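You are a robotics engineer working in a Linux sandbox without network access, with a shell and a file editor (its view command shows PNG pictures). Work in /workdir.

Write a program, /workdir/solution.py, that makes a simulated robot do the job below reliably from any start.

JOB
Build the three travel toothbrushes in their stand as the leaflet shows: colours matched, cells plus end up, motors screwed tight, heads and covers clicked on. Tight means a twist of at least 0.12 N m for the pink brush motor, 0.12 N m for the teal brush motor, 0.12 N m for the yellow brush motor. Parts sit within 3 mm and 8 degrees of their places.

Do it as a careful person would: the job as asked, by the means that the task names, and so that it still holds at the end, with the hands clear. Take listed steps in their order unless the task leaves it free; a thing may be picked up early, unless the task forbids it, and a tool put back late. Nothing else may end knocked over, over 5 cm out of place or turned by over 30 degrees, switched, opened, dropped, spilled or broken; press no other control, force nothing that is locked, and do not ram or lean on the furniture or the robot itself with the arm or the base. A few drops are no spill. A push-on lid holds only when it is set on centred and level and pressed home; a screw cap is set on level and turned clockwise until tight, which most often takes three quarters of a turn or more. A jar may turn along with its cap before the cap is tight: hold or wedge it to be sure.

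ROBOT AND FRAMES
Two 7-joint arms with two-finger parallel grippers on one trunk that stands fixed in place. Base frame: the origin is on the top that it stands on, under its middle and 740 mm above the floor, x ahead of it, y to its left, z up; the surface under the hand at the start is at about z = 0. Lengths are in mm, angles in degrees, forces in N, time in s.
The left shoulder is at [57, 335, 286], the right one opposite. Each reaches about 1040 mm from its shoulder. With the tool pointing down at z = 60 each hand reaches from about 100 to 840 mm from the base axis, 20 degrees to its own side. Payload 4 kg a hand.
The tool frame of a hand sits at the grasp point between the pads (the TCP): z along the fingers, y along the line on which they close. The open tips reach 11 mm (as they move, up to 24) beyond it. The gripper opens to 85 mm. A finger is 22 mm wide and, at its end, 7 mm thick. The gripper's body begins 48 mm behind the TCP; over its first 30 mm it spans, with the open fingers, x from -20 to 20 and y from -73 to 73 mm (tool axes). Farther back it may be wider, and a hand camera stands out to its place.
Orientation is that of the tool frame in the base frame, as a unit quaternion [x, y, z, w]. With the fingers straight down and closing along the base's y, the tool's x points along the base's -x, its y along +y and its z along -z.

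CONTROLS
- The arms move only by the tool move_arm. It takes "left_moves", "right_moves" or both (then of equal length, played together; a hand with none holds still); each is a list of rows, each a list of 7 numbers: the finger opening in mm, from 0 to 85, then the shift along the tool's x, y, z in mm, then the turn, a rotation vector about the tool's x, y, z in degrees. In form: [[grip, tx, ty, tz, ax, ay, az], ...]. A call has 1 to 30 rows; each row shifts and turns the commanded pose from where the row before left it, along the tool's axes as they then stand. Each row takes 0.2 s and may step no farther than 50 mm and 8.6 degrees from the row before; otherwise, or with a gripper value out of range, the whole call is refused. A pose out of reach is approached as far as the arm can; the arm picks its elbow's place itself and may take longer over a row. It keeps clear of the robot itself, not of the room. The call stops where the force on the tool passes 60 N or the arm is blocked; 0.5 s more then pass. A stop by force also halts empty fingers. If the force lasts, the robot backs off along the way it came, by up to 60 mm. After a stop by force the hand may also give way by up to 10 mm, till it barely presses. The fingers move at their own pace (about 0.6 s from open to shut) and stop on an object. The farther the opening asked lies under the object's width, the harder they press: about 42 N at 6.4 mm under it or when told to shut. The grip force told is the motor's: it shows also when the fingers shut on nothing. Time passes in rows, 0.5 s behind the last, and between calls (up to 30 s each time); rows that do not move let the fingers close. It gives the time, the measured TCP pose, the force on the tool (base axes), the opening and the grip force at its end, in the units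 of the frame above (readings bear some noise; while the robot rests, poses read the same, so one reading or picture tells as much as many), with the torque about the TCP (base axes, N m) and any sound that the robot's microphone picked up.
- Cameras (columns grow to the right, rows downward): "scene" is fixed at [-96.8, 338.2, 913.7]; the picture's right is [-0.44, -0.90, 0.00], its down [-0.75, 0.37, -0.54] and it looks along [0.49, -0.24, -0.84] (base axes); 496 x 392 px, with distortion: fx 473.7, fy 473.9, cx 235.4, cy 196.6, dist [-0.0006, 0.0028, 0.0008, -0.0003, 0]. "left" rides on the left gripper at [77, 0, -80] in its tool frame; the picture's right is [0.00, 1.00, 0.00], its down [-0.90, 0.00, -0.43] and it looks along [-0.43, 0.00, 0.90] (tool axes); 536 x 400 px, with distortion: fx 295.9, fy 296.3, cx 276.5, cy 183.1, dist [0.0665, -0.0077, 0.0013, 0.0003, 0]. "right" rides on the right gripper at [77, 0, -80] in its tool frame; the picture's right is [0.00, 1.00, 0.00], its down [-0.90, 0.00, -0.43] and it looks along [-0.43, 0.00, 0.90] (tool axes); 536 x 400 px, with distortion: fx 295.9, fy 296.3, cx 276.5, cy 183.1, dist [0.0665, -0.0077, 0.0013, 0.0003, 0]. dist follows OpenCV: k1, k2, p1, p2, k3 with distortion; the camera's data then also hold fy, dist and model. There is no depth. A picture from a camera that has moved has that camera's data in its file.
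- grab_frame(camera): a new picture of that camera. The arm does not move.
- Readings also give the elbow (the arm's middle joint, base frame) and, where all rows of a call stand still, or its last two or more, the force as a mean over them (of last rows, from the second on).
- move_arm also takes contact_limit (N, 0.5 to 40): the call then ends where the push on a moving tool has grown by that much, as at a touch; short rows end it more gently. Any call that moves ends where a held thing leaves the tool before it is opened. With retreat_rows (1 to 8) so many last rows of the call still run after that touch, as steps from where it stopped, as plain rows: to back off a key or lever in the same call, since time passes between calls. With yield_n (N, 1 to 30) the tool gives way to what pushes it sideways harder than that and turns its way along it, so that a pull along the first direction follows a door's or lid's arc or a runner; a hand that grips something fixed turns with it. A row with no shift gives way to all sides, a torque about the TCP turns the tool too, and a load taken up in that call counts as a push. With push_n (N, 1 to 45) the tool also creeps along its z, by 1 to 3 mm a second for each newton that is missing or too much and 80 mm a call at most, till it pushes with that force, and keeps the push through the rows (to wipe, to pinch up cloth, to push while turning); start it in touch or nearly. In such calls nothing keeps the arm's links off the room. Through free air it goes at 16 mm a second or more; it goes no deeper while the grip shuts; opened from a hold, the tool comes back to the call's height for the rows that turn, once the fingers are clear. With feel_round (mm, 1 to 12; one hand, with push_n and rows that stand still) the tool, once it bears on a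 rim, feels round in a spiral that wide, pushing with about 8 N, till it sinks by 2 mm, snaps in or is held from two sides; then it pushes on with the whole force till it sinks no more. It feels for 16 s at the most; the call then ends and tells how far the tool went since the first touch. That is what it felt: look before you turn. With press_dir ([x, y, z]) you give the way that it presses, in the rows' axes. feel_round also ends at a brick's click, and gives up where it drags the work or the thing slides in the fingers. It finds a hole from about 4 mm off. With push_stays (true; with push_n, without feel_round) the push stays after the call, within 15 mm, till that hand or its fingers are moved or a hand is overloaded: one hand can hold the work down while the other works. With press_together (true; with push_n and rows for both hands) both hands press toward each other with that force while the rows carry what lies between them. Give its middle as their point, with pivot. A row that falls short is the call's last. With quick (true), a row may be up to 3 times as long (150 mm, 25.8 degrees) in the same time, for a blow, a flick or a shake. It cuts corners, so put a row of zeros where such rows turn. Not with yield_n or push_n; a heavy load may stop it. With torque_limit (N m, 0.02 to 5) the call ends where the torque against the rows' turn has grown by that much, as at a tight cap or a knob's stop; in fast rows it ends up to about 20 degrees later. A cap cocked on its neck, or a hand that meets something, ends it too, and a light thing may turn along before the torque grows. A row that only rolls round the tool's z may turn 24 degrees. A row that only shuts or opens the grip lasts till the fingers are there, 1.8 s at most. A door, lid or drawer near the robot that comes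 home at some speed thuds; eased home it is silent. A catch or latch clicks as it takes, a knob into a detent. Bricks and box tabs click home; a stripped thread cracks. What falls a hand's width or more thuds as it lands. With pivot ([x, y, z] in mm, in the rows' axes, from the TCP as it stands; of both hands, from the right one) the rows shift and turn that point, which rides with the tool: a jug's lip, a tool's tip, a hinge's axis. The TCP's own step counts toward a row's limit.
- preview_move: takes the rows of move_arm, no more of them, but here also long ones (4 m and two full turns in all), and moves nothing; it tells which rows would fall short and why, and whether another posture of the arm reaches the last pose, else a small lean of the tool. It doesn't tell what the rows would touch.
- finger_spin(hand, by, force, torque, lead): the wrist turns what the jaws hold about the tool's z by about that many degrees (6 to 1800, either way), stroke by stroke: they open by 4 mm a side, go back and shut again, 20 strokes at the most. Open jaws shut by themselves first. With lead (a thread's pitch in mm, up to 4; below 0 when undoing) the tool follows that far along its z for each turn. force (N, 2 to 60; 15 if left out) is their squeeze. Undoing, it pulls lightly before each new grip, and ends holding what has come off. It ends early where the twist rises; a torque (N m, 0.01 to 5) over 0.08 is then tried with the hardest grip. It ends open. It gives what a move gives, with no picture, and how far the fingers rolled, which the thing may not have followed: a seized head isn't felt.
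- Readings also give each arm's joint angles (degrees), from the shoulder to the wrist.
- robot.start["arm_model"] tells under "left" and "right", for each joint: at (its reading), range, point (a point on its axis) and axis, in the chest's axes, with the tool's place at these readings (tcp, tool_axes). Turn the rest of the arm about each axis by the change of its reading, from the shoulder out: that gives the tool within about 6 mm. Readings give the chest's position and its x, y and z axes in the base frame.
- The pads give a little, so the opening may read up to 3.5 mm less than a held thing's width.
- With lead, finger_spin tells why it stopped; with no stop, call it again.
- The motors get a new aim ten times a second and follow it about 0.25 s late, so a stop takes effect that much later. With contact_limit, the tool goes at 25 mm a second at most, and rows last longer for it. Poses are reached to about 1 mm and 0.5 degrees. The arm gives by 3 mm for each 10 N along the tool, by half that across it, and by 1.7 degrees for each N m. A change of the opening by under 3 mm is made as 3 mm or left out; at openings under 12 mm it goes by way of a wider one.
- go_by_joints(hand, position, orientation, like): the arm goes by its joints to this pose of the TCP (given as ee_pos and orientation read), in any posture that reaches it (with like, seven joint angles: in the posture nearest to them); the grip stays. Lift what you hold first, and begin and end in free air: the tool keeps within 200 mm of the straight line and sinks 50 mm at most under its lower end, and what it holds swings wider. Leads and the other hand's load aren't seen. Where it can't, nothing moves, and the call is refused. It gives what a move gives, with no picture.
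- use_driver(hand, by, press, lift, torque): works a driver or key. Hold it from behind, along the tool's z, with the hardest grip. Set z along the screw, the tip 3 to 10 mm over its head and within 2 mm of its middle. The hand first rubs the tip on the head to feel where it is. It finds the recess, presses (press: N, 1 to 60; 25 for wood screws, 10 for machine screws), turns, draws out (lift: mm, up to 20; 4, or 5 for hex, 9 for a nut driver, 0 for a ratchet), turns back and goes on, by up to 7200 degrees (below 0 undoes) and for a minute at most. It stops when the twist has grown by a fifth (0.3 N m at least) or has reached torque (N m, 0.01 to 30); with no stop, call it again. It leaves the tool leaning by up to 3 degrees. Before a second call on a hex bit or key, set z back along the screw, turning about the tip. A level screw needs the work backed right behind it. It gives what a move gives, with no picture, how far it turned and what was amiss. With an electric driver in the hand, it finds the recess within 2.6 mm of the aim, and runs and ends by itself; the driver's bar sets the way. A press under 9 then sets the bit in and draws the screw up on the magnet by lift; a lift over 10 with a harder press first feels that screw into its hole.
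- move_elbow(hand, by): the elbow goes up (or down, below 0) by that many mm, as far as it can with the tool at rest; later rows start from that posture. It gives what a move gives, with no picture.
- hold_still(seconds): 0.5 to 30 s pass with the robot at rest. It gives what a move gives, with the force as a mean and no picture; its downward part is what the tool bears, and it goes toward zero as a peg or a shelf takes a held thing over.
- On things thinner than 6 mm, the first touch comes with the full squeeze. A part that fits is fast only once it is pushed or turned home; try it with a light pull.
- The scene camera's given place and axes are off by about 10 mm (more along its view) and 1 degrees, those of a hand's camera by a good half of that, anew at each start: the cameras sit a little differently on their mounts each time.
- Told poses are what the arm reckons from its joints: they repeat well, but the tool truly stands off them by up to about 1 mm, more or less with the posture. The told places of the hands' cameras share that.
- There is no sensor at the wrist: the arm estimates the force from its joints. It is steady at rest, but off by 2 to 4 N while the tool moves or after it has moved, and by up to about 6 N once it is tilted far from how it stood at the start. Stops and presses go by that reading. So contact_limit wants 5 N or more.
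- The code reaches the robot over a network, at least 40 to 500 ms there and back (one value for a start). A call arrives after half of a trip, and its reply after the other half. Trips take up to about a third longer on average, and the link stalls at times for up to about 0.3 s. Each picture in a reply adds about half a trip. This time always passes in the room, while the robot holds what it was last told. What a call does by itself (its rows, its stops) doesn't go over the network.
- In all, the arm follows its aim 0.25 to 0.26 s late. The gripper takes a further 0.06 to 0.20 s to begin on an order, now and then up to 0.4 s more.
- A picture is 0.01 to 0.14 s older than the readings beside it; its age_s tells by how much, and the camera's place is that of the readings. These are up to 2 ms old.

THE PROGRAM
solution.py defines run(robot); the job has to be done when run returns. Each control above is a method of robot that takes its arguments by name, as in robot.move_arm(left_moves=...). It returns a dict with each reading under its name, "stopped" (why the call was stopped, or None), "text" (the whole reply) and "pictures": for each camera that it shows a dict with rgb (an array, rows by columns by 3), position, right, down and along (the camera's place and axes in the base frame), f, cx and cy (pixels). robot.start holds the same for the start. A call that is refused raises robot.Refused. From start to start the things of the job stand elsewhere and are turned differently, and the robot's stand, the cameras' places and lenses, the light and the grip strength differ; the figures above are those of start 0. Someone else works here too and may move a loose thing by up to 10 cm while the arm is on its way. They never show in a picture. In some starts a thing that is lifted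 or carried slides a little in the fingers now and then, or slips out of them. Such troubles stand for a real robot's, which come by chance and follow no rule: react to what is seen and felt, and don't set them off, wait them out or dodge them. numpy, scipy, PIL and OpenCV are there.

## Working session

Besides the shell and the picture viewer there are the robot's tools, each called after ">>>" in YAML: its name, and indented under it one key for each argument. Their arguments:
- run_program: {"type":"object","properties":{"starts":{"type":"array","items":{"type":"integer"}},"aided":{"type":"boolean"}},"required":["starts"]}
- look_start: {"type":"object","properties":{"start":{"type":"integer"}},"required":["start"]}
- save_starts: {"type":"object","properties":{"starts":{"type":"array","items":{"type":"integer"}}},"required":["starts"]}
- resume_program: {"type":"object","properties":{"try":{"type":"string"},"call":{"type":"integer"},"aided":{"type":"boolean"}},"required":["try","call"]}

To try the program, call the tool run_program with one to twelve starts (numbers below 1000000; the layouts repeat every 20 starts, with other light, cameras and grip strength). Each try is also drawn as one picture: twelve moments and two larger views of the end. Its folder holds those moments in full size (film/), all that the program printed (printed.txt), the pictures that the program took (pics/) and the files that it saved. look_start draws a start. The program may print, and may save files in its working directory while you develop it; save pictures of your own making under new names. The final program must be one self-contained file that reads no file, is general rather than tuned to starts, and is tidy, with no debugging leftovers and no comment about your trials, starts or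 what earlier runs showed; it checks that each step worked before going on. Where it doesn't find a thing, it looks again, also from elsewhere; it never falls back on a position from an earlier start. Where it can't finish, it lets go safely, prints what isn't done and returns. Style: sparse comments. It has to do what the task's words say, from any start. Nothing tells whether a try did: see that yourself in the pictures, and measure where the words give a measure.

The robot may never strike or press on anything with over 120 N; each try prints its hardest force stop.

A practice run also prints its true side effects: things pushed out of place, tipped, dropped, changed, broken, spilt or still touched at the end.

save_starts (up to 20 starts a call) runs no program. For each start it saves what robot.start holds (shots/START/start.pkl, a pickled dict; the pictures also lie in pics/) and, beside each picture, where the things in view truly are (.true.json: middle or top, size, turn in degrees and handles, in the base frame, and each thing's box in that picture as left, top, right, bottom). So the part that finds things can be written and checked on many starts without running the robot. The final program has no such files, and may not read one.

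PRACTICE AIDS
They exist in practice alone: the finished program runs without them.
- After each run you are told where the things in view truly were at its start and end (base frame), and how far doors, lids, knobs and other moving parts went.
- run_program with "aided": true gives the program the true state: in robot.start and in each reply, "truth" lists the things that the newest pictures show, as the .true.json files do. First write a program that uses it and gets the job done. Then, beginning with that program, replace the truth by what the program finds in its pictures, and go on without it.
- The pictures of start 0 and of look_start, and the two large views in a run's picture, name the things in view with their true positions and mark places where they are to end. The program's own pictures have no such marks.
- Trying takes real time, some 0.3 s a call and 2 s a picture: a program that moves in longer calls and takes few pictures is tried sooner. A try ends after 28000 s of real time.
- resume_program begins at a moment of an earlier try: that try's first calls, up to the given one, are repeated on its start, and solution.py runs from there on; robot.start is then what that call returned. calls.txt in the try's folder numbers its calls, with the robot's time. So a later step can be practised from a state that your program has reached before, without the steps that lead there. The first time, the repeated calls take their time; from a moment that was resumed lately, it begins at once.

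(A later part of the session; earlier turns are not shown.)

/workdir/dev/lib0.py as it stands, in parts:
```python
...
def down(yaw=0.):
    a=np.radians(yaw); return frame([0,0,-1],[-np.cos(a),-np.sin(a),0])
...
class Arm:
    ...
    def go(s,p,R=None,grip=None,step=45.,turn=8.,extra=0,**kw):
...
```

```bash
cd /workdir; ls -R runs/003_start0; cat runs/003_start0/calls.txt | cut -c1-250; head -40 runs/003_start0/printed.txt | cut -c1-600
```

```text
runs/003_start0:
calls.txt
film
film.png
pics
printed.txt
solution.py

runs/003_start0/film:
00_0s.png
01_0s.png
02_5s.png
03_5s.png
04_5s.png
05_10s.png
06_10s.png
07_15s.png
08_15s.png
09_15s.png
10_15s.png
11_15s.png

runs/003_start0/pics:
000_left.json
000_left.png
000_right.json
000_right.png
000_scene.json
000_scene.png
006_left.json
006_left.png
009_left.json
009_left.png
013_left.json
013_left.png
016_left.json
016_left.png
019_left.json
019_left.png
020_scene.json
020_scene.png
1 4.0 s move_arm
2 4.9 s move_arm
3 5.1 s preview_move
4 8.4 s move_arm
5 8.5 s grab_frame
6 8.7 s preview_move
7 9.9 s move_arm
8 10.1 s grab_frame
9 10.2 s preview_move
10 11.4 s move_arm
11 11.5 s grab_frame
12 11.7 s preview_move
13 12.8 s move_arm
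14 12.9 s grab_frame
15 13.1 s preview_move
16 14.2 s move_arm
17 14.3 s grab_frame
18 14.5 s grab_frame
/workdir/runs/003_start0 ['.link', 'solution.py', 'printed.txt', 'pics'] ['Refused', 'start']
stopped stopped in row 7 (right hand): the arm was blocked (upper arm on something outside); the commanded pose is now the measured one
t: 4.0
left_ee_pos: [473.7, 267.7, 300.0]
left_orientation: [-0.002, 1.0, 0.0, 0.0]
left_contact_force: [0.3, -0.1, 0.1]
left_moment: [-0.01, 0.04, 0.02]
left_grip_width: 85.2
left_gripper_force: 0.0
left_joint angles: [-32.4, 27.6, -63.2, 87.7, 24.9, 80.0, 147.3]
left_elbow: [215.1, 439.1, 661.1]
right_ee_pos: [337.0, -347.1, 417.2]
right_orientation: [0.0, 1.0, -0.002, -0.002]
right_contact_force: [-1.9, -0.5, 0.3]
right_moment: [0.02, -0.28, 0.01]
right_grip_width: 85.2
right_gripper_force: 0.1
right_joint angles: [46.9, -8.5, 42.4, 92.0, 5.9, 94.4, 175.6]
right_elbow: [26.2, -377.0, 703.1]
right joints allow a turn about the tool's z of: [350.0, 0.0]
the right upper arm leant on something, up to 34 N
chest position: [-0.2, -0.1, 285.8]
chest axes: [[1.0, 0.0, -0.0001], [0.0, 1.0, -0.0003], [0.0001, 0.0003, 1.0]]
hardest press of base, trunk or arm so far: 33 N
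stops so far: 1
stopped in row 7 (right hand): the arm was blocked (upper arm on something outside); the commanded pose is now the measured one
dict_keys(['stopped', 'text', 't', 'left_ee_pos', 'left_orientation', 'left_contact_force', 'left_moment', 'left_grip_width', 'left_gripper_force', 'left_joint angles', 'left_elbow', 'right_ee_pos', 'right_orientation', 'right_contact_force', 'right_moment', 'right_grip_width', 'right_gripper_force', 'right_joint angles', 'right_elbow', "right joints allow a turn about the tool's z of", 'the right upper arm leant on something, up to 34 N', 'chest position', 'chest axes', 'hardest press of base, trunk or arm so far', 'stops so far', 'stopped in row 7 (right hand)', 'truth', 'pictures']) dict_ke
left go [473. 200. 330.] err [-0.2 -0.4 -0.5] 0.23 F [0.0, -0.3, -0.6] w 85.2
every row is in reach
left go [450.  -59.5 259.3] err [-0.1  -0.41 -0.76] 0.24 F [0.5, -0.4, -1.6] w 85.2
0.5694248676300049
left hand would fall short: row 1, 2, 3 (row 1: joint 7 at its end (1 is at the shoulder); short by 34.0 mm and 0.0 degrees; another posture of the arm reaches the last pose)
left go [ 530.  -165.1  246.9] err [-74.    97.44   9.96] 0.18 F [0.8, 0.1, -0.9] w 85.2
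0.5578992366790771
every row is in reach
left go [ 390.  -165.1  246.9] err [ 0.   -0.16 -0.34] 0.32 F [-0.5, -0.2, 0.2] w 85.2
0.6113073825836182
left hand would fall short: row 2, 3, 4 (row 2: joint 7 at its end (1 is at the shoulder); short by 10.0 mm and 0.0 degrees; another posture of the arm reaches the last pose)
left go [ 530.  -125.1  146.9] err [-77.7  -21.86  55.26] 0.17 F [0.2, -0.3, 1.0] w 85.2
0.5084166526794434
```

View /workdir/runs/003_start0/film.png

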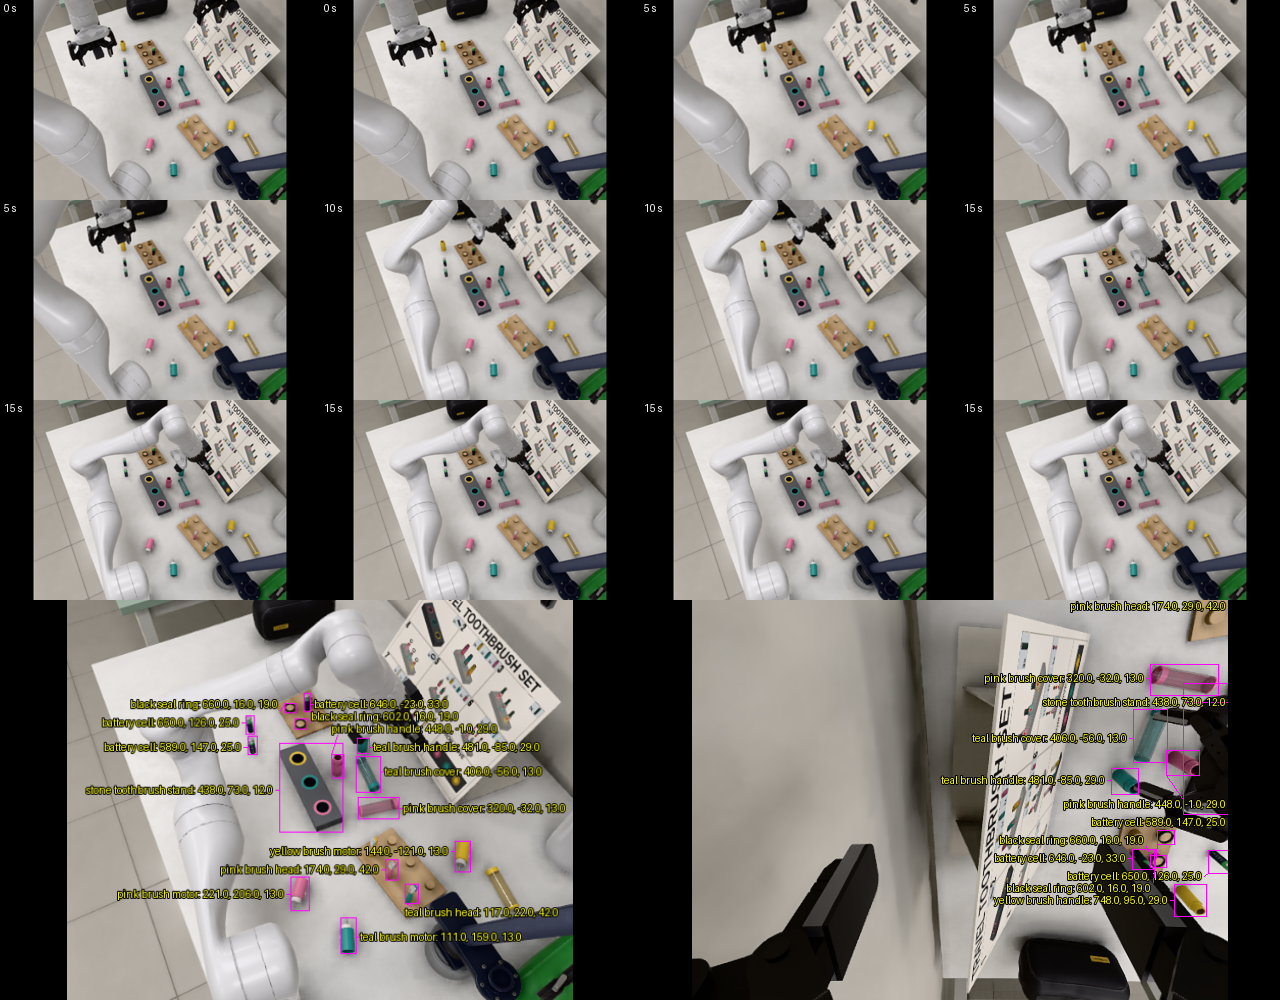

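```bash
cd /workdir; python3 -c "
import cv2,numpy as np
ims=[cv2.resize(cv2.imread(f'runs/003_start0/pics/{n:03d}_left.png')[::-1,::-1],None,fx=1.8,fy=1.8,interpolation=cv2.INTER_CUBIC) for n in (6,13,16,19)]
cv2.imwrite('view/a.png',np.vstack([np.hstack(ims[:2]),np.hstack(ims[2:])]))"
```

```text
(no output)
```

View /workdir/view/a.png

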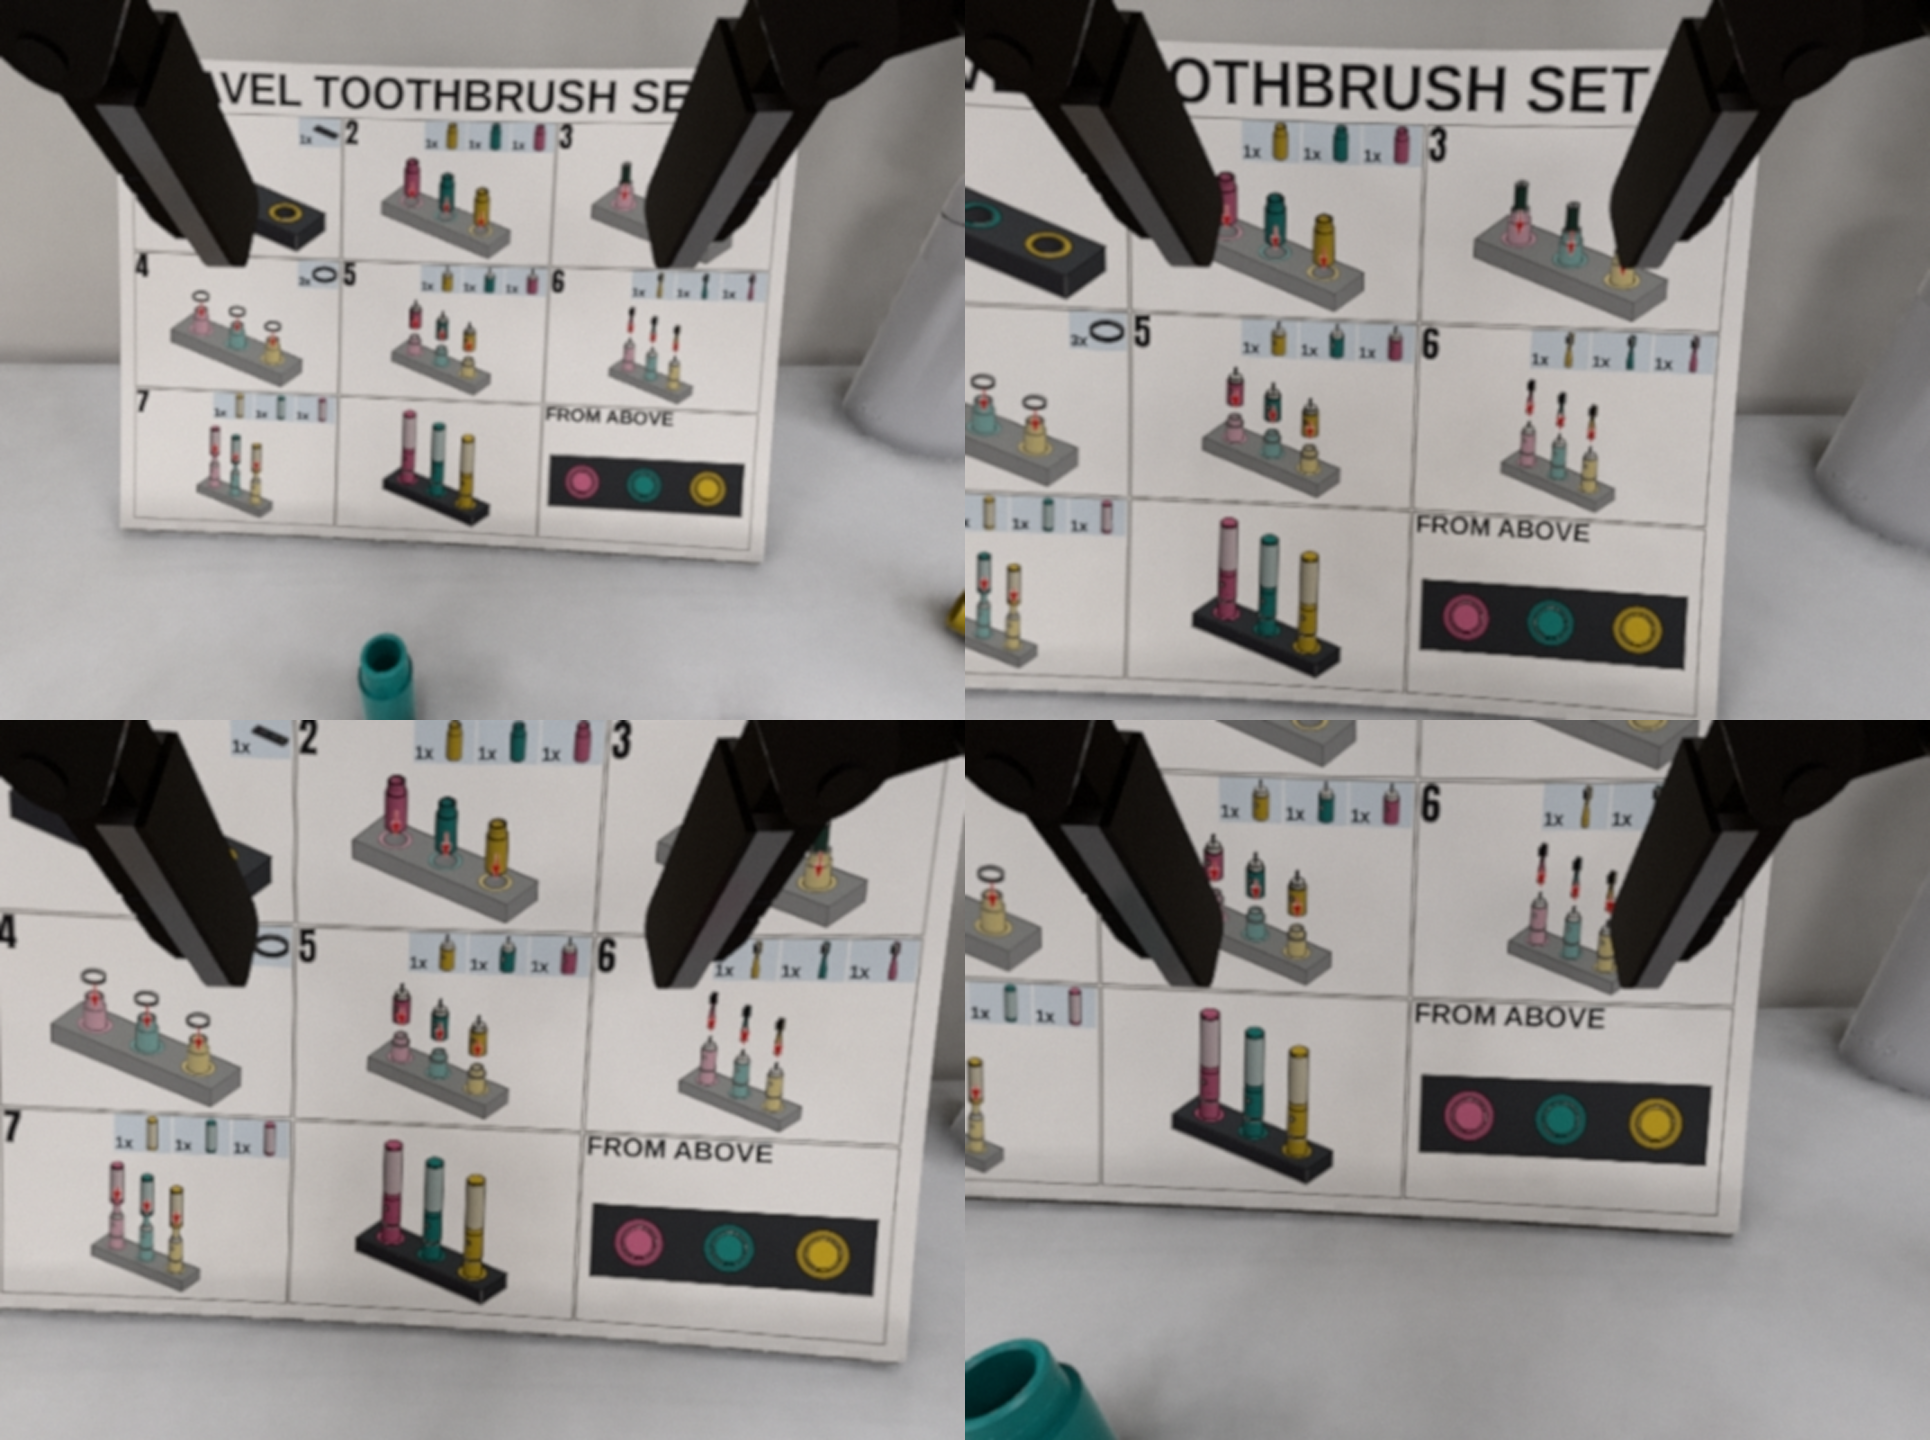

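```bash
cd /workdir; cat dev/lib0.py > solution.py; cat >> solution.py <<'E'
def run(robot):
    L=Arm(robot,'left'); 
    shots=[]
    def shot(name,p,yaw=None,R=None):
        L.go(p,down(yaw) if R is None else R,extra=2)
        print(name,L.last['left_joint angles'],L.last['left_elbow'])
        o=robot.grab_frame(camera='left'); o['name']=name; shots.append(o)
    def over(name,tgt,h,yaw,back=25):
        a=np.radians(yaw); shot(name,np.array([tgt[0]+back*np.cos(a),tgt[1]+back*np.sin(a),h]),yaw)
    over('stand',(438,73),130,0)
    over('stand',(438,73),90,90,10)
    over('stand',(438,73),60,90,20)
    over('stand',(438,73),130,180)
    over('handle',(448,-1),85,180,10)
    over('handle',(448,-1),85,90,10)
    over('cover',(406,-56),85,90,10)
    over('cover',(406,-56),50,83,25)
    L.go([406,-30,120])
    over('ring',(602,16),100,90,0)
    over('ring',(602,16),50,90,10)
    L.go([602,26,120])
    over('cell',(589,147),90,90,0)
    over('cell',(589,147),90,180,0)
    over('motor',(221,206),90,229,20)
    over('motor',(221,206),40,229,25)
    over('motor',(221,206),40,139,35)
    L.go([221,206,130])
    over('head',(174,29),130,180,0)
    over('head',(174,29),100,180,-10)
    over('head',(174,29),100,260,0)
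    over('head',(174,29),100,260,-50)
    pickle.dump(shots,open('shots.pkl','wb'))
E
```

```text
(no output)
```

>>> run_program:
  starts: [0]
  aided: true

```text
start 0: the program ran to its end; ended at 48 s after 41 calls; force stops 0; side effects: none; picture: runs/004_start0/film.png
truly, at the start (base frame, mm): stone toothbrush stand middle [438.0, 73.0, 12.0], turned -4.0 degrees; pink brush handle middle [448.0, -1.0, 29.0], turned -146.0 degrees; battery cell middle [650.0, 126.0, 25.0], turned -49.0 degrees; black seal ring middle [718.0, 16.0, 19.0], turned 180.0 degrees; teal brush handle middle [481.0, -85.0, 29.0], turned 86.0 degrees; battery cell middle [646.0, -23.0, 33.0], turned 38.0 degrees; black seal ring middle [660.0, 16.0, 19.0], turned 180.0 degrees; yellow brush handle middle [748.0, 95.0, 29.0], turned 164.0 degrees; battery cell middle [589.0, 147.0, 25.0], turned -99.0 degrees; black seal ring middle [602.0, 16.0, 19.0], turned 180.0 degrees; pink brush motor middle [221.0, 206.0, 13.0], turned 139.0 degrees; pink brush head middle [174.0, 29.0, 42.0], turned -173.0 degrees; pink brush cover middle [320.0, -32.0, 13.0], turned 78.0 degrees; teal brush motor middle [111.0, 159.0, 13.0], turned -26.0 degrees; teal brush head middle [117.0, 22.0, 42.0], turned -173.0 degrees; teal brush cover middle [406.0, -56.0, 13.0], turned -7.0 degrees
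truly, at the end (base frame, mm): stone toothbrush stand middle [438.0, 73.0, 12.0], turned -4.0 degrees; pink brush handle middle [448.0, -1.0, 29.0], turned -146.0 degrees; battery cell middle [650.0, 126.0, 25.0], turned -49.0 degrees; black seal ring middle [718.0, 16.0, 19.0], turned 180.0 degrees; teal brush handle middle [481.0, -85.0, 29.0], turned 86.0 degrees; battery cell middle [646.0, -23.0, 33.0], turned 38.0 degrees; black seal ring middle [660.0, 16.0, 19.0], turned 180.0 degrees; battery cell middle [589.0, 147.0, 25.0], turned -99.0 degrees; black seal ring middle [602.0, 16.0, 19.0], turned 180.0 degrees; pink brush motor middle [221.0, 206.0, 13.0], turned 139.0 degrees; pink brush head middle [174.0, 29.0, 42.0], turned -173.0 degrees; pink brush cover middle [320.0, -32.0, 13.0], turned 78.0 degrees; teal brush motor middle [111.0, 159.0, 13.0], turned -26.0 degrees; teal brush head middle [117.0, 22.0, 42.0], turned -173.0 degrees; teal brush cover middle [406.0, -56.0, 13.0], turned -7.0 degrees; yellow brush motor middle [144.0, -121.0, 13.0], turned 136.0 degrees
[438.  -1.  85.] err [-1.   0.4 -0.7] 0.26 F [-0.2, 1.1, -0.4] w 85.2
handle [41.4, 40.1, 0.5, 92.8, -0.5, 47.0, -40.5] [267.1, 155.0, 607.9]
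left go [448.   9.  85.] err [-0.5 -0.6 -0.5] 0.16 F [0.1, 0.0, -0.4] w 85.2
handle [25.4, 43.0, -23.5, 91.5, 21.0, 50.0, 33.1] [320.0, 213.1, 595.1]
left go [406. -46.  85.] err [ 3.1  3.8 -0.8] 0.42 F [0.9, 0.9, -0.1] w 85.2
cover [33.2, 43.7, -22.9, 89.9, 20.7, 50.8, 26.3] [305.0, 177.0, 592.0]
left go [409.  -31.2  50. ] err [ 2.85  4.19 -0.6 ] 0.25 F [0.1, 0.0, -0.4] w 85.2
cover [31.2, 46.2, -23.3, 93.6, 24.1, 45.2, 31.6] [321.1, 178.9, 579.1]
left go [406. -30. 120.] err [0.8 0.9 0.6] 0.14 F [0.8, 0.1, 0.0] w 85.2
left go [602.  16. 100.] err [ 0.6 -0.1 -0.5] 0.28 F [-1.0, 0.1, -2.0] w 85.2
ring [20.3, 56.1, -23.1, 59.0, 20.4, 68.7, 48.6] [388.0, 215.0, 522.0]
left go [602.  26.  50.] err [ 0.3 -0.6 -0.1] 0.28 F [0.3, 0.5, -0.8] w 85.2
ring [19.5, 58.8, -22.2, 63.1, 21.4, 62.0, 48.2] [399.8, 216.0, 506.1]
left go [602.  26. 120.] err [ 0.5 -0.1 -0.1] 0.2 F [0.1, 0.1, -0.3] w 85.2
left go [589. 147.  90.] err [ 0.7 -0.5 -0.1] 0.23 F [0.3, 0.2, -0.8] w 85.2
cell [5.7, 48.9, -25.0, 77.9, 22.0, 58.1, 55.3] [375.0, 304.9, 564.1]
left go [589. 147.  90.] err [ 0.8 -0.1  0.1] 0.34 F [0.5, 1.1, -0.5] w 85.2
cell [17.7, 46.0, -2.0, 78.8, 1.4, 55.3, -19.7] [350.0, 243.2, 578.2]
left go [207.9 190.9  90. ] err [2.02 0.69 0.5 ] 0.47 F [0.4, 0.1, 0.6] w 85.2
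motor [-12.8, 45.4, -85.7, 144.8, 62.6, 52.7, -169.5] [345.0, 406.0, 586.0]
left go [204.6 187.1  40. ] err [ 5.1   4.37 49.4 ] 0.53 F [0.3, 0.3, -0.2] w 85.2
motor [-12.6, 46.2, -86.0, 144.9, 63.1, 53.4, -170.4] [349.8, 405.9, 581.9]
left go [194.6 229.   40. ] err [ 15.21 -37.26  48.7 ] 85.52 F [0.2, 0.9, 0.1] w 85.2
motor [-12.3, 46.9, -86.3, 145.0, 63.7, 54.1, -167.0] [354.1, 405.9, 577.9]
left go [221. 206. 130.] err [ 0.6  0.8 -0.2] 0.17 F [-0.2, -0.7, -0.9] w 85.2
left go [174.  29. 130.] err [ 0.3  0.4 -0.3] 0.16 F [-0.4, 0.1, -1.1] w 85.2
head [17.4, 51.0, -86.0, 122.7, 57.2, 67.4, -132.0] [372.1, 244.2, 556.1]
left go [184.  29. 100.] err [0.5 0.4 0.3] 0.2 F [-0.7, -0.1, 0.0] w 85.2
head [18.0, 54.2, -82.0, 124.1, 62.2, 65.0, -133.3] [384.0, 235.9, 537.1]
left go [174.  29. 100.] err [ 0.6 -0.3 -0.1] 0.23 F [0.1, 0.1, -0.2] w 85.2
head [42.8, 26.3, -34.1, 125.2, 25.1, 35.3, -175.1] [199.0, 210.0, 664.8]
left go [182.7  78.2 100. ] err [-0.08  0.06  0.4 ] 0.23 F [-1.2, 0.4, -0.9] w 85.2
head [43.2, 20.4, -25.4, 132.6, 17.0, 30.1, -162.0] [169.1, 236.0, 681.1]
```

```bash
cd /workdir; head -12 runs/004_start0/printed.txt; cat > dev/sheet.py <<'E'
import sys,cv2,glob,numpy as np
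def sheet(ims,cols,out,scale=1.):
    ims=[cv2.resize(i,None,fx=scale,fy=scale,interpolation=cv2.INTER_CUBIC) if scale!=1 else i for i in ims]
    h=max(i.shape[0] for i in ims); w=max(i.shape[1] for i in ims)
    ims=[cv2.copyMakeBorder(i,0,h-i.shape[0],0,w-i.shape[1],cv2.BORDER_CONSTANT) for i in ims]
    while len(ims)%cols: ims.append(np.zeros_like(ims[0]))
    cv2.imwrite(out,np.vstack([np.hstack(ims[i:i+cols]) for i in range(0,len(ims),cols)]))
if __name__=='__main__':
    run=sys.argv[1]; a,b=int(sys.argv[2]),int(sys.argv[3]); cols=int(sys.argv[4]); sc=float(sys.argv[5])
    crop=[int(v) for v in sys.argv[6:10]]
    fs=[f for f in sorted(glob.glob(f'runs/{run}*/pics/*.png')) if a<=int(f.split('/')[-1].split('_')[0])<=b]
    ims=[]
    for f in fs:
        i=cv2.imread(f)
        if crop and 'scene' not in f: i=i[crop[1]:crop[3],crop[0]:crop[2]]
        i=cv2.resize(i,None,fx=sc,fy=sc,interpolation=cv2.INTER_CUBIC if sc>=1 else cv2.INTER_AREA)
        cv2.putText(i,f.split('/')[-1][:-4],(3,15),0,.5,(0,0,255),1); ims.append(i)
    print(len(ims)); sheet(ims,cols,'view/a.png')
E
python3 dev/sheet.py 004 1 100 6 1.0 116 0 436 400
```

```text
left go [463.  73. 130.] err [-0.4 -0.9 -0.1] 0.11 F [0.0, -0.2, -0.7] w 85.2
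stand [3.2, 43.8, -49.5, 93.9, 37.5, 60.1, 115.6] [347.9, 321.9, 592.8]
left go [438.  83.  90.] err [ 0.4 -0.2  0.1] 0.16 F [0.4, -1.3, 0.5] w 85.2
stand [17.0, 37.5, -24.1, 102.1, 20.6, 44.8, 38.6] [305.2, 261.1, 621.0]
left go [438.  93.  60.] err [-0.3  0.2  0. ] 0.23 F [0.6, 0.1, -0.8] w 85.2
stand [17.0, 40.0, -22.4, 104.7, 22.5, 39.8, 37.9] [319.1, 256.9, 610.0]
left go [413.  73. 130.] err [-0.3 -0.2  0.3] 0.4 F [-1.0, -0.1, -1.3] w 85.2
stand [36.0, 29.1, 0.2, 103.8, -0.3, 46.8, -35.4] [228.9, 213.9, 653.8]
left go [438.  -1.  85.] err [-1.   0.4 -0.7] 0.26 F [-0.2, 1.1, -0.4] w 85.2
handle [41.4, 40.1, 0.5, 92.8, -0.5, 47.0, -40.5] [267.1, 155.0, 607.9]
left go [448.   9.  85.] err [-0.5 -0.6 -0.5] 0.16 F [0.1, 0.0, -0.4] w 85.2
handle [25.4, 43.0, -23.5, 91.5, 21.0, 50.0, 33.1] [320.0, 213.1, 595.1]
19
```

View /workdir/view/a.png

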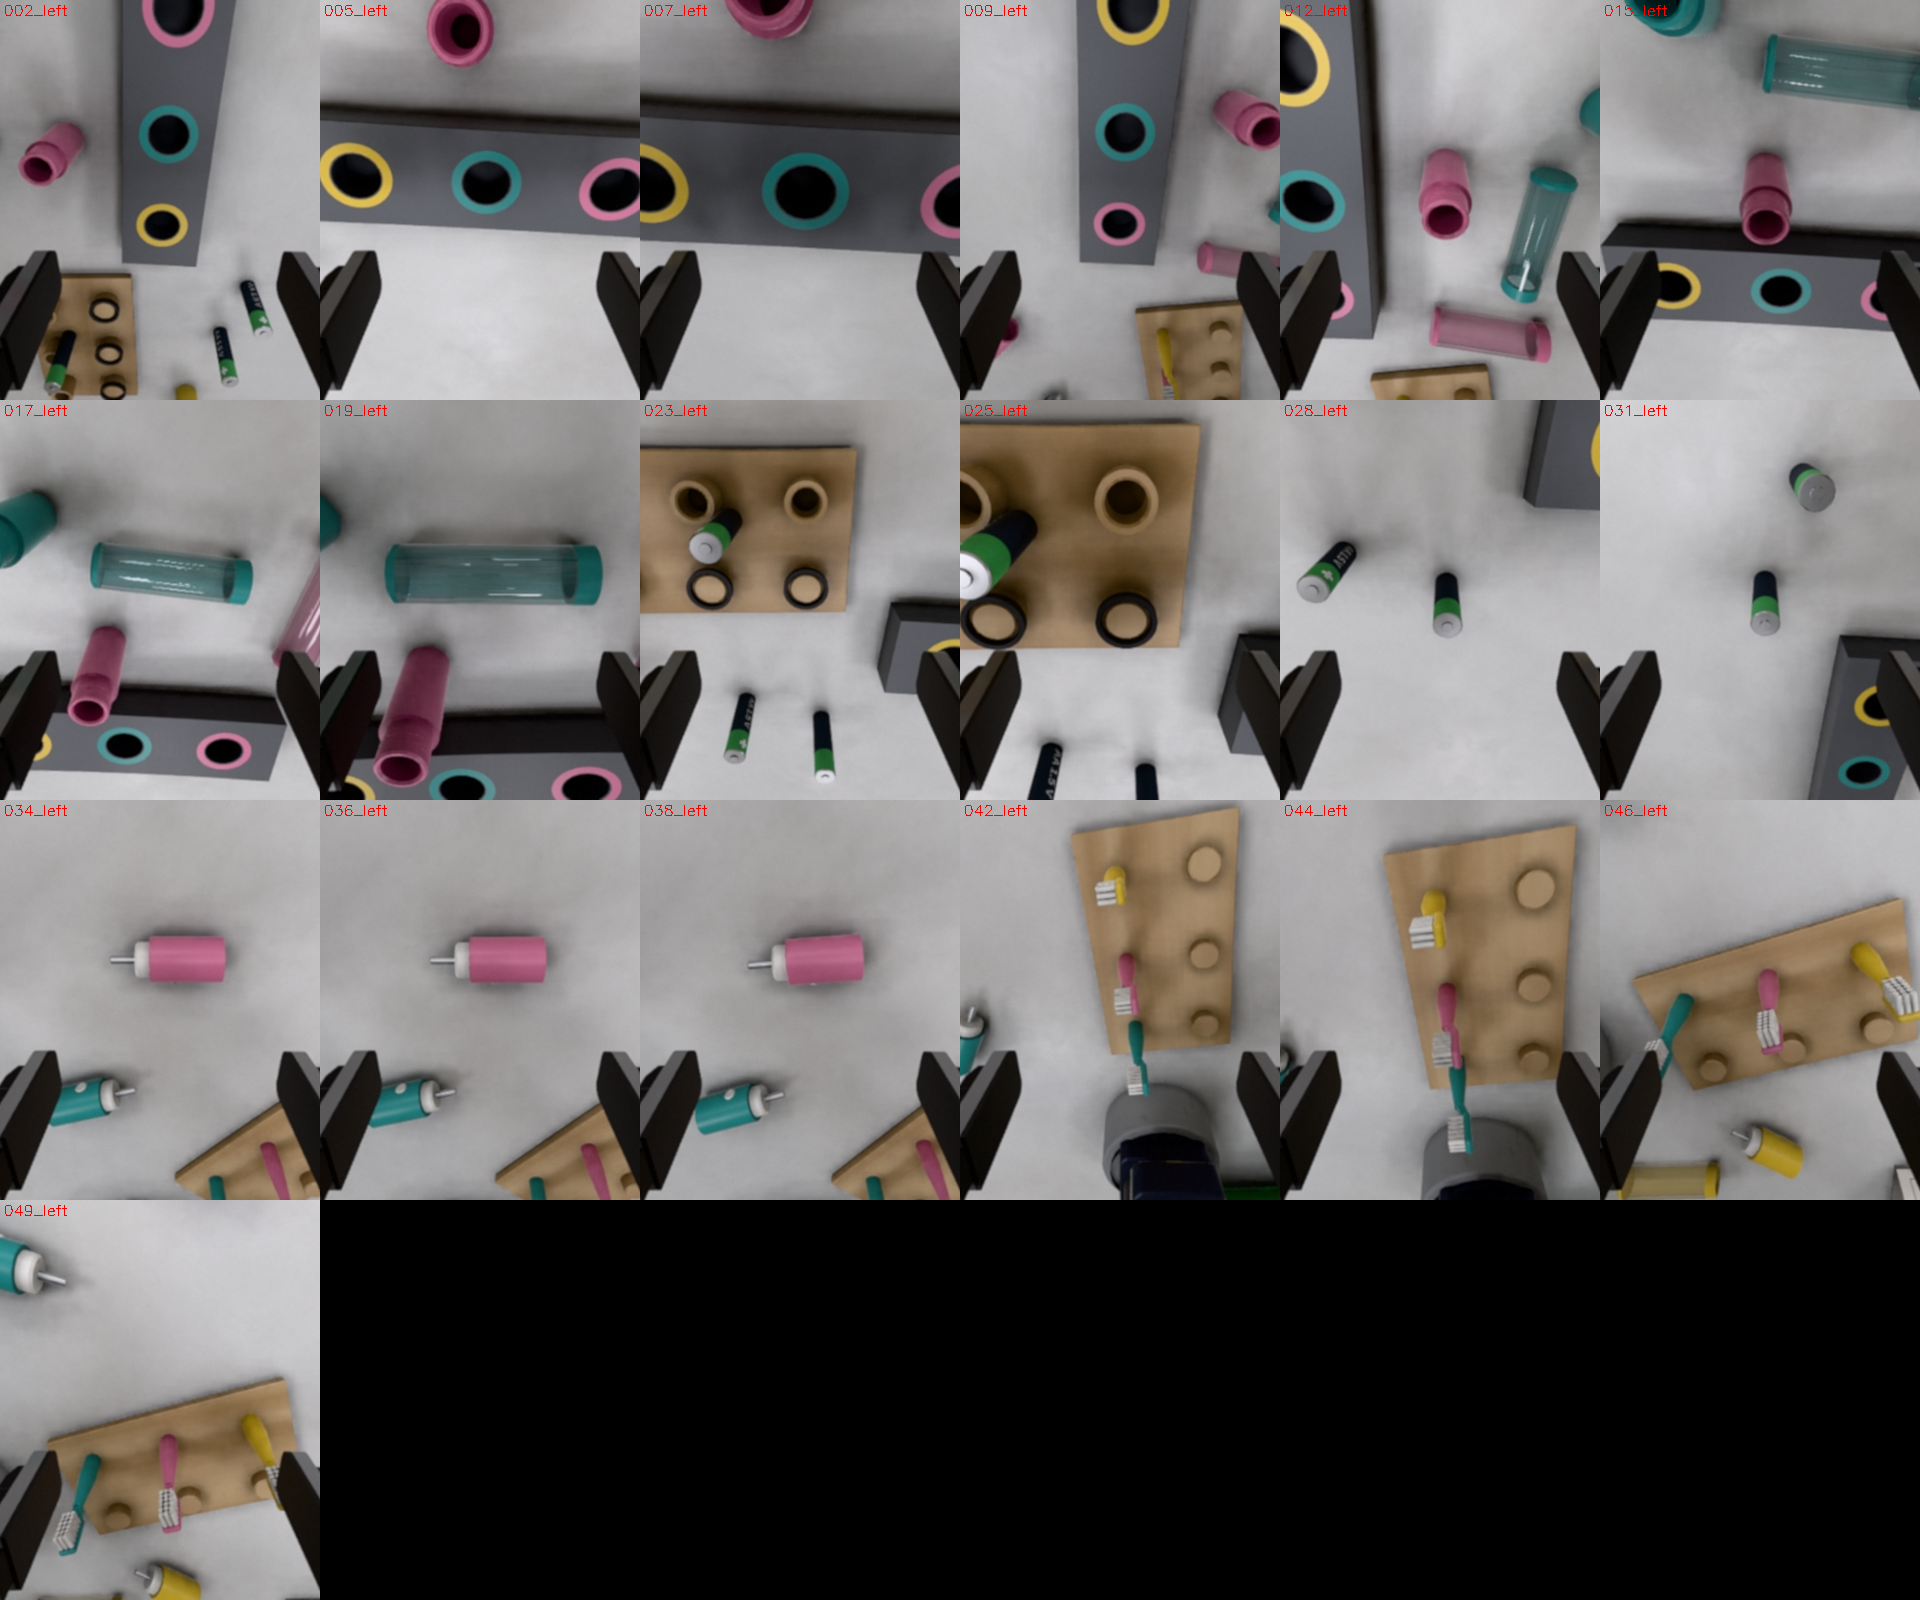

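```bash
cd /workdir; cat > dev/z.py <<'E'
import sys,cv2,glob
sys.path.insert(0,'dev')
from sheet import sheet
# usage: z.py run cols size scale n:cx:cy ...
run=sys.argv[1]; cols=int(sys.argv[2]); h=int(sys.argv[3])//2; sc=float(sys.argv[4]); ims=[]
for a in sys.argv[5:]:
    n,x,y=map(int,a.split(':'))
    f=glob.glob(f'runs/{run}*/pics/{n:03d}_*.png')[0]
    i=cv2.copyMakeBorder(cv2.imread(f),h,h,h,h,cv2.BORDER_CONSTANT)[y:y+2*h,x:x+2*h]
    i=(255*(i/255.)**0.8).astype('uint8')
    i=cv2.resize(i,None,fx=sc,fy=sc,interpolation=cv2.INTER_CUBIC); cv2.putText(i,str(n),(3,15),0,.5,(0,0,255),1); ims.append(i)
sheet(ims,cols,'view/a.png')
E
python3 dev/z.py 004 4 140 3.4 7:282:190 12:280:195 19:210:330 25:280:220 19:230:175 19:350:175 34:285:160 34:205:300 46:285:210 44:270:130 49:285:285 28:280:205
```

```text
(no output)
```

View /workdir/view/a.png

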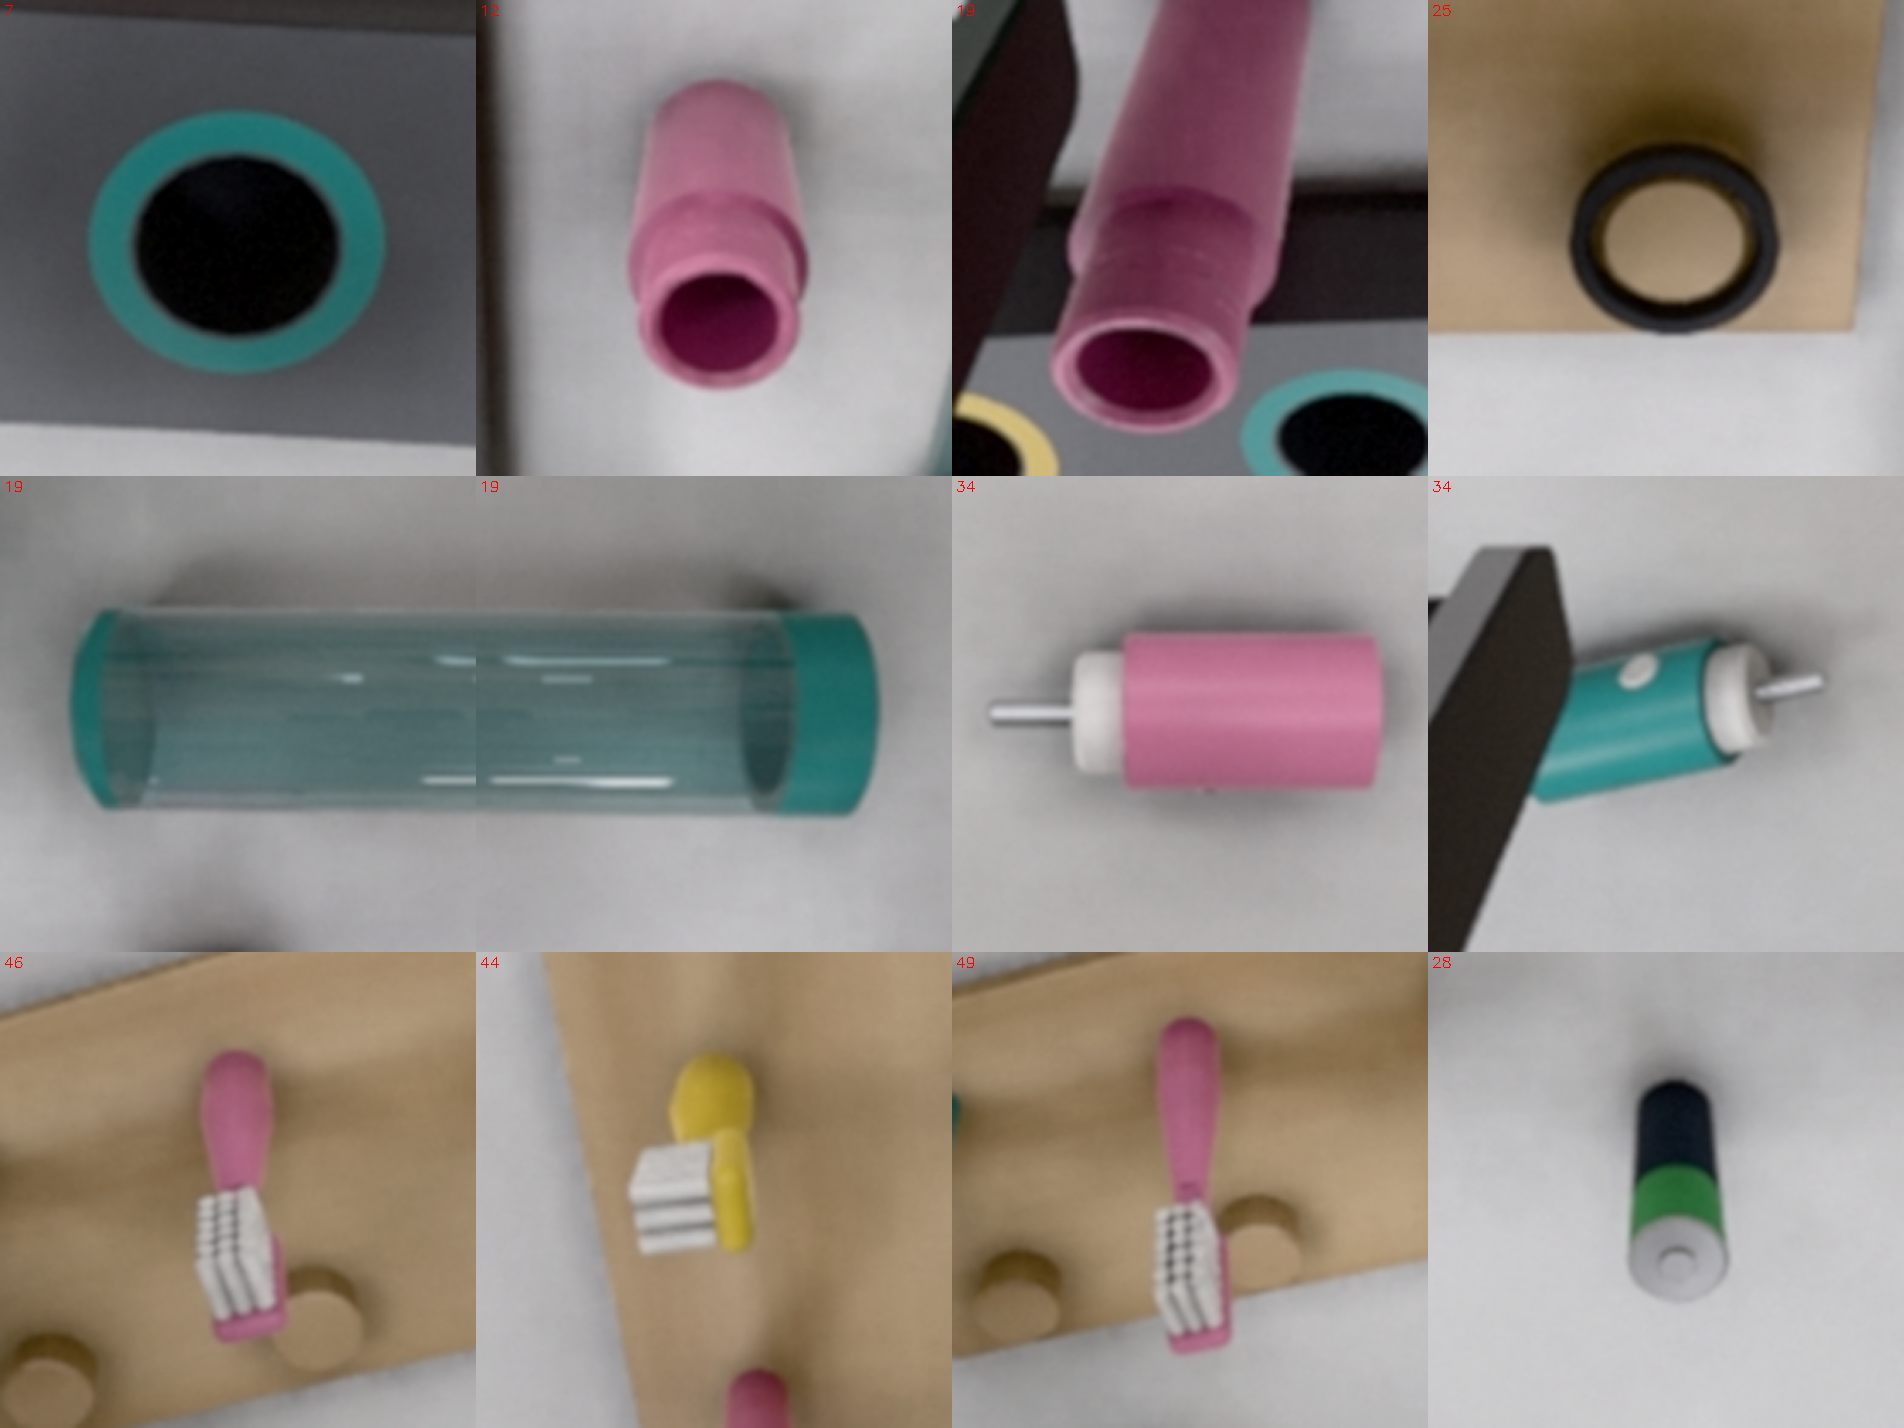

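```bash
cd /workdir; cat > dev/cal0.py <<'E'
import pickle,numpy as np,cv2
from scipy.spatial.transform import Rotation as Rot
from scipy.optimize import least_squares
from scipy.ndimage import map_coordinates
S=pickle.load(open('runs/004_start0/shots.pkl','rb'))
def orth(p):
    u,_,vt=np.linalg.svd(np.column_stack([p['right'],p['down'],p['along']])); return u@vt
rel=[];relp=[]
for s in S:
    p=s['pictures']['left']; Rt=Rot.from_quat(s['left_orientation']).as_matrix()
    rel.append(Rot.from_matrix(Rt.T@orth(p))); relp.append(Rt.T@(p['position']-np.array(s['left_ee_pos'])))
print(np.round(Rot.concatenate(rel).mean().as_matrix(),4),np.mean(relp,0),np.std(relp,0))
def proj(p,m,X):
    R0=orth(p); R=R0@Rot.from_rotvec(m[:3],degrees=True).as_matrix(); t=p['position']+R0@m[3:]
    c=(X-t)@R; x,y=c[...,0]/c[...,2],c[...,1]/c[...,2]; k1,k2,p1,p2,k3=p['dist']; r2=x*x+y*y; f=1+r2*(k1+r2*(k2+r2*k3))
    return np.stack([p['f']*(x*f+2*p1*x*y+p2*(r2+2*x*x))+p['cx'],p['fy']*(y*f+p1*(r2+2*y*y)+2*p2*x*y)+p['cy']],-1)
U={'pink':np.array([1,-1,0.]),'teal':np.array([-1,.5,.5]),'yellow':np.array([.5,.5,-1])}
th=np.linspace(0,2*np.pi,48,endpoint=False); C=np.stack([np.cos(th),np.sin(th),0*th],1)
def edges(p,m,c,r,col,w,sign=1):
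    im=p['rgb'].astype(float)@U[col]
    u=proj(p,m,c+r*C); n=proj(p,m,c+(r+.1)*C)-u
    t=np.roll(u,-1,0)-np.roll(u,1,0); nn=np.stack([t[:,1],-t[:,0]],1); nn/=np.linalg.norm(nn,axis=1)[:,None]; nn*=np.sign((nn*n).sum(1))[:,None]
    s=np.arange(-w-2,w+2.01,.25); q=u[:,None]+s[None,:,None]*nn[:,None]
    P=map_coordinates(im,[q[...,1],q[...,0]],order=1,cval=np.nan)
    g=sign*(P[:,:-8]-P[:,8:]); s=s[4:-4]; ok=~np.isnan(g).any(1); g=np.nan_to_num(g)
    k=g.argmax(1); mx=g.max(1); W=np.clip(g-.5*mx[:,None],0,None)*(abs(s[None]-s[k][:,None])<2.5)
    d=(W*s).sum(1)/(W.sum(1)+1e-9)
    return u+d[:,None]*nn,nn,ok&(mx>15)
a=np.radians(-4); cen={c:np.array([438+k*68*np.cos(a),73+k*68*np.sin(a),24.]) for c,k in [('pink',-1),('teal',0),('yellow',1)]}
m=np.zeros(6); r=18.
for it,w in enumerate([14,8,4,3,3]):
    obs=[]
    for i,s in enumerate(S):
        p=s['pictures']['left']
        for c in cen:
            u=proj(p,m,cen[c]); 
            if not(20<u[0]<516 and 20<u[1]<(380 if 190<u[0]<360 else 235)) or np.linalg.norm(p['position']-cen[c])>260: continue
            e,n,ok=edges(p,m,cen[c],r,c,w)
            if ok.sum()>30: obs.append((i,c,e,n,ok))
    def res(x,split=False):
        out=[((proj(S[i]['pictures']['left'],x[:6],x[7+3*list(cen).index(c):][:3]+x[6]*C)-e)*n).sum(1)[ok] for i,c,e,n,ok in obs]
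        if split: return out
        return np.concatenate(out+[x[:3]/.6,x[3:6]/5,(x[9::3]-24)*3])
    x=least_squares(res,np.r_[m,r,np.concatenate(list(cen.values()))],loss='soft_l1',f_scale=.3).x
    m=x[:6]; r=x[6]; cen={c:x[7+3*k:10+3*k] for k,c in enumerate(cen)}
    print(np.round(x,2),np.median(abs(res(x))))
for (i,c,e,n,ok) in obs:
    p=S[i]['pictures']['left']
    y=least_squares(lambda y:((proj(p,m,cen[c]+[y[0],y[1],0]+y[2]*C)-e)*n).sum(1)[ok],[0,0,r],loss='soft_l1',f_scale=.3)
    e2,n2,ok2=edges(p,m,cen[c],13,c,4,-1)
    y2=least_squares(lambda y:((proj(p,m,cen[c]+[y[0],y[1],0]+y[2]*C)-e2)*n2).sum(1)[ok2],[0,0,13],loss='soft_l1',f_scale=.3)
    print(i,c,np.round(y.x,2),round(np.std(y.fun),2),np.round(y2.x,2))
np.save('dev/m0.npy',m)
E
python3 dev/cal0.py
```

```text
Traceback (most recent call last):
  File "/workdir/dev/cal0.py", line 10, in <module>
    p=s['pictures']['left']; Rt=Rot.from_quat(s['left_orientation']).as_matrix()
                                              ~^^^^^^^^^^^^^^^^^^^^
KeyError: 'left_orientation'
```

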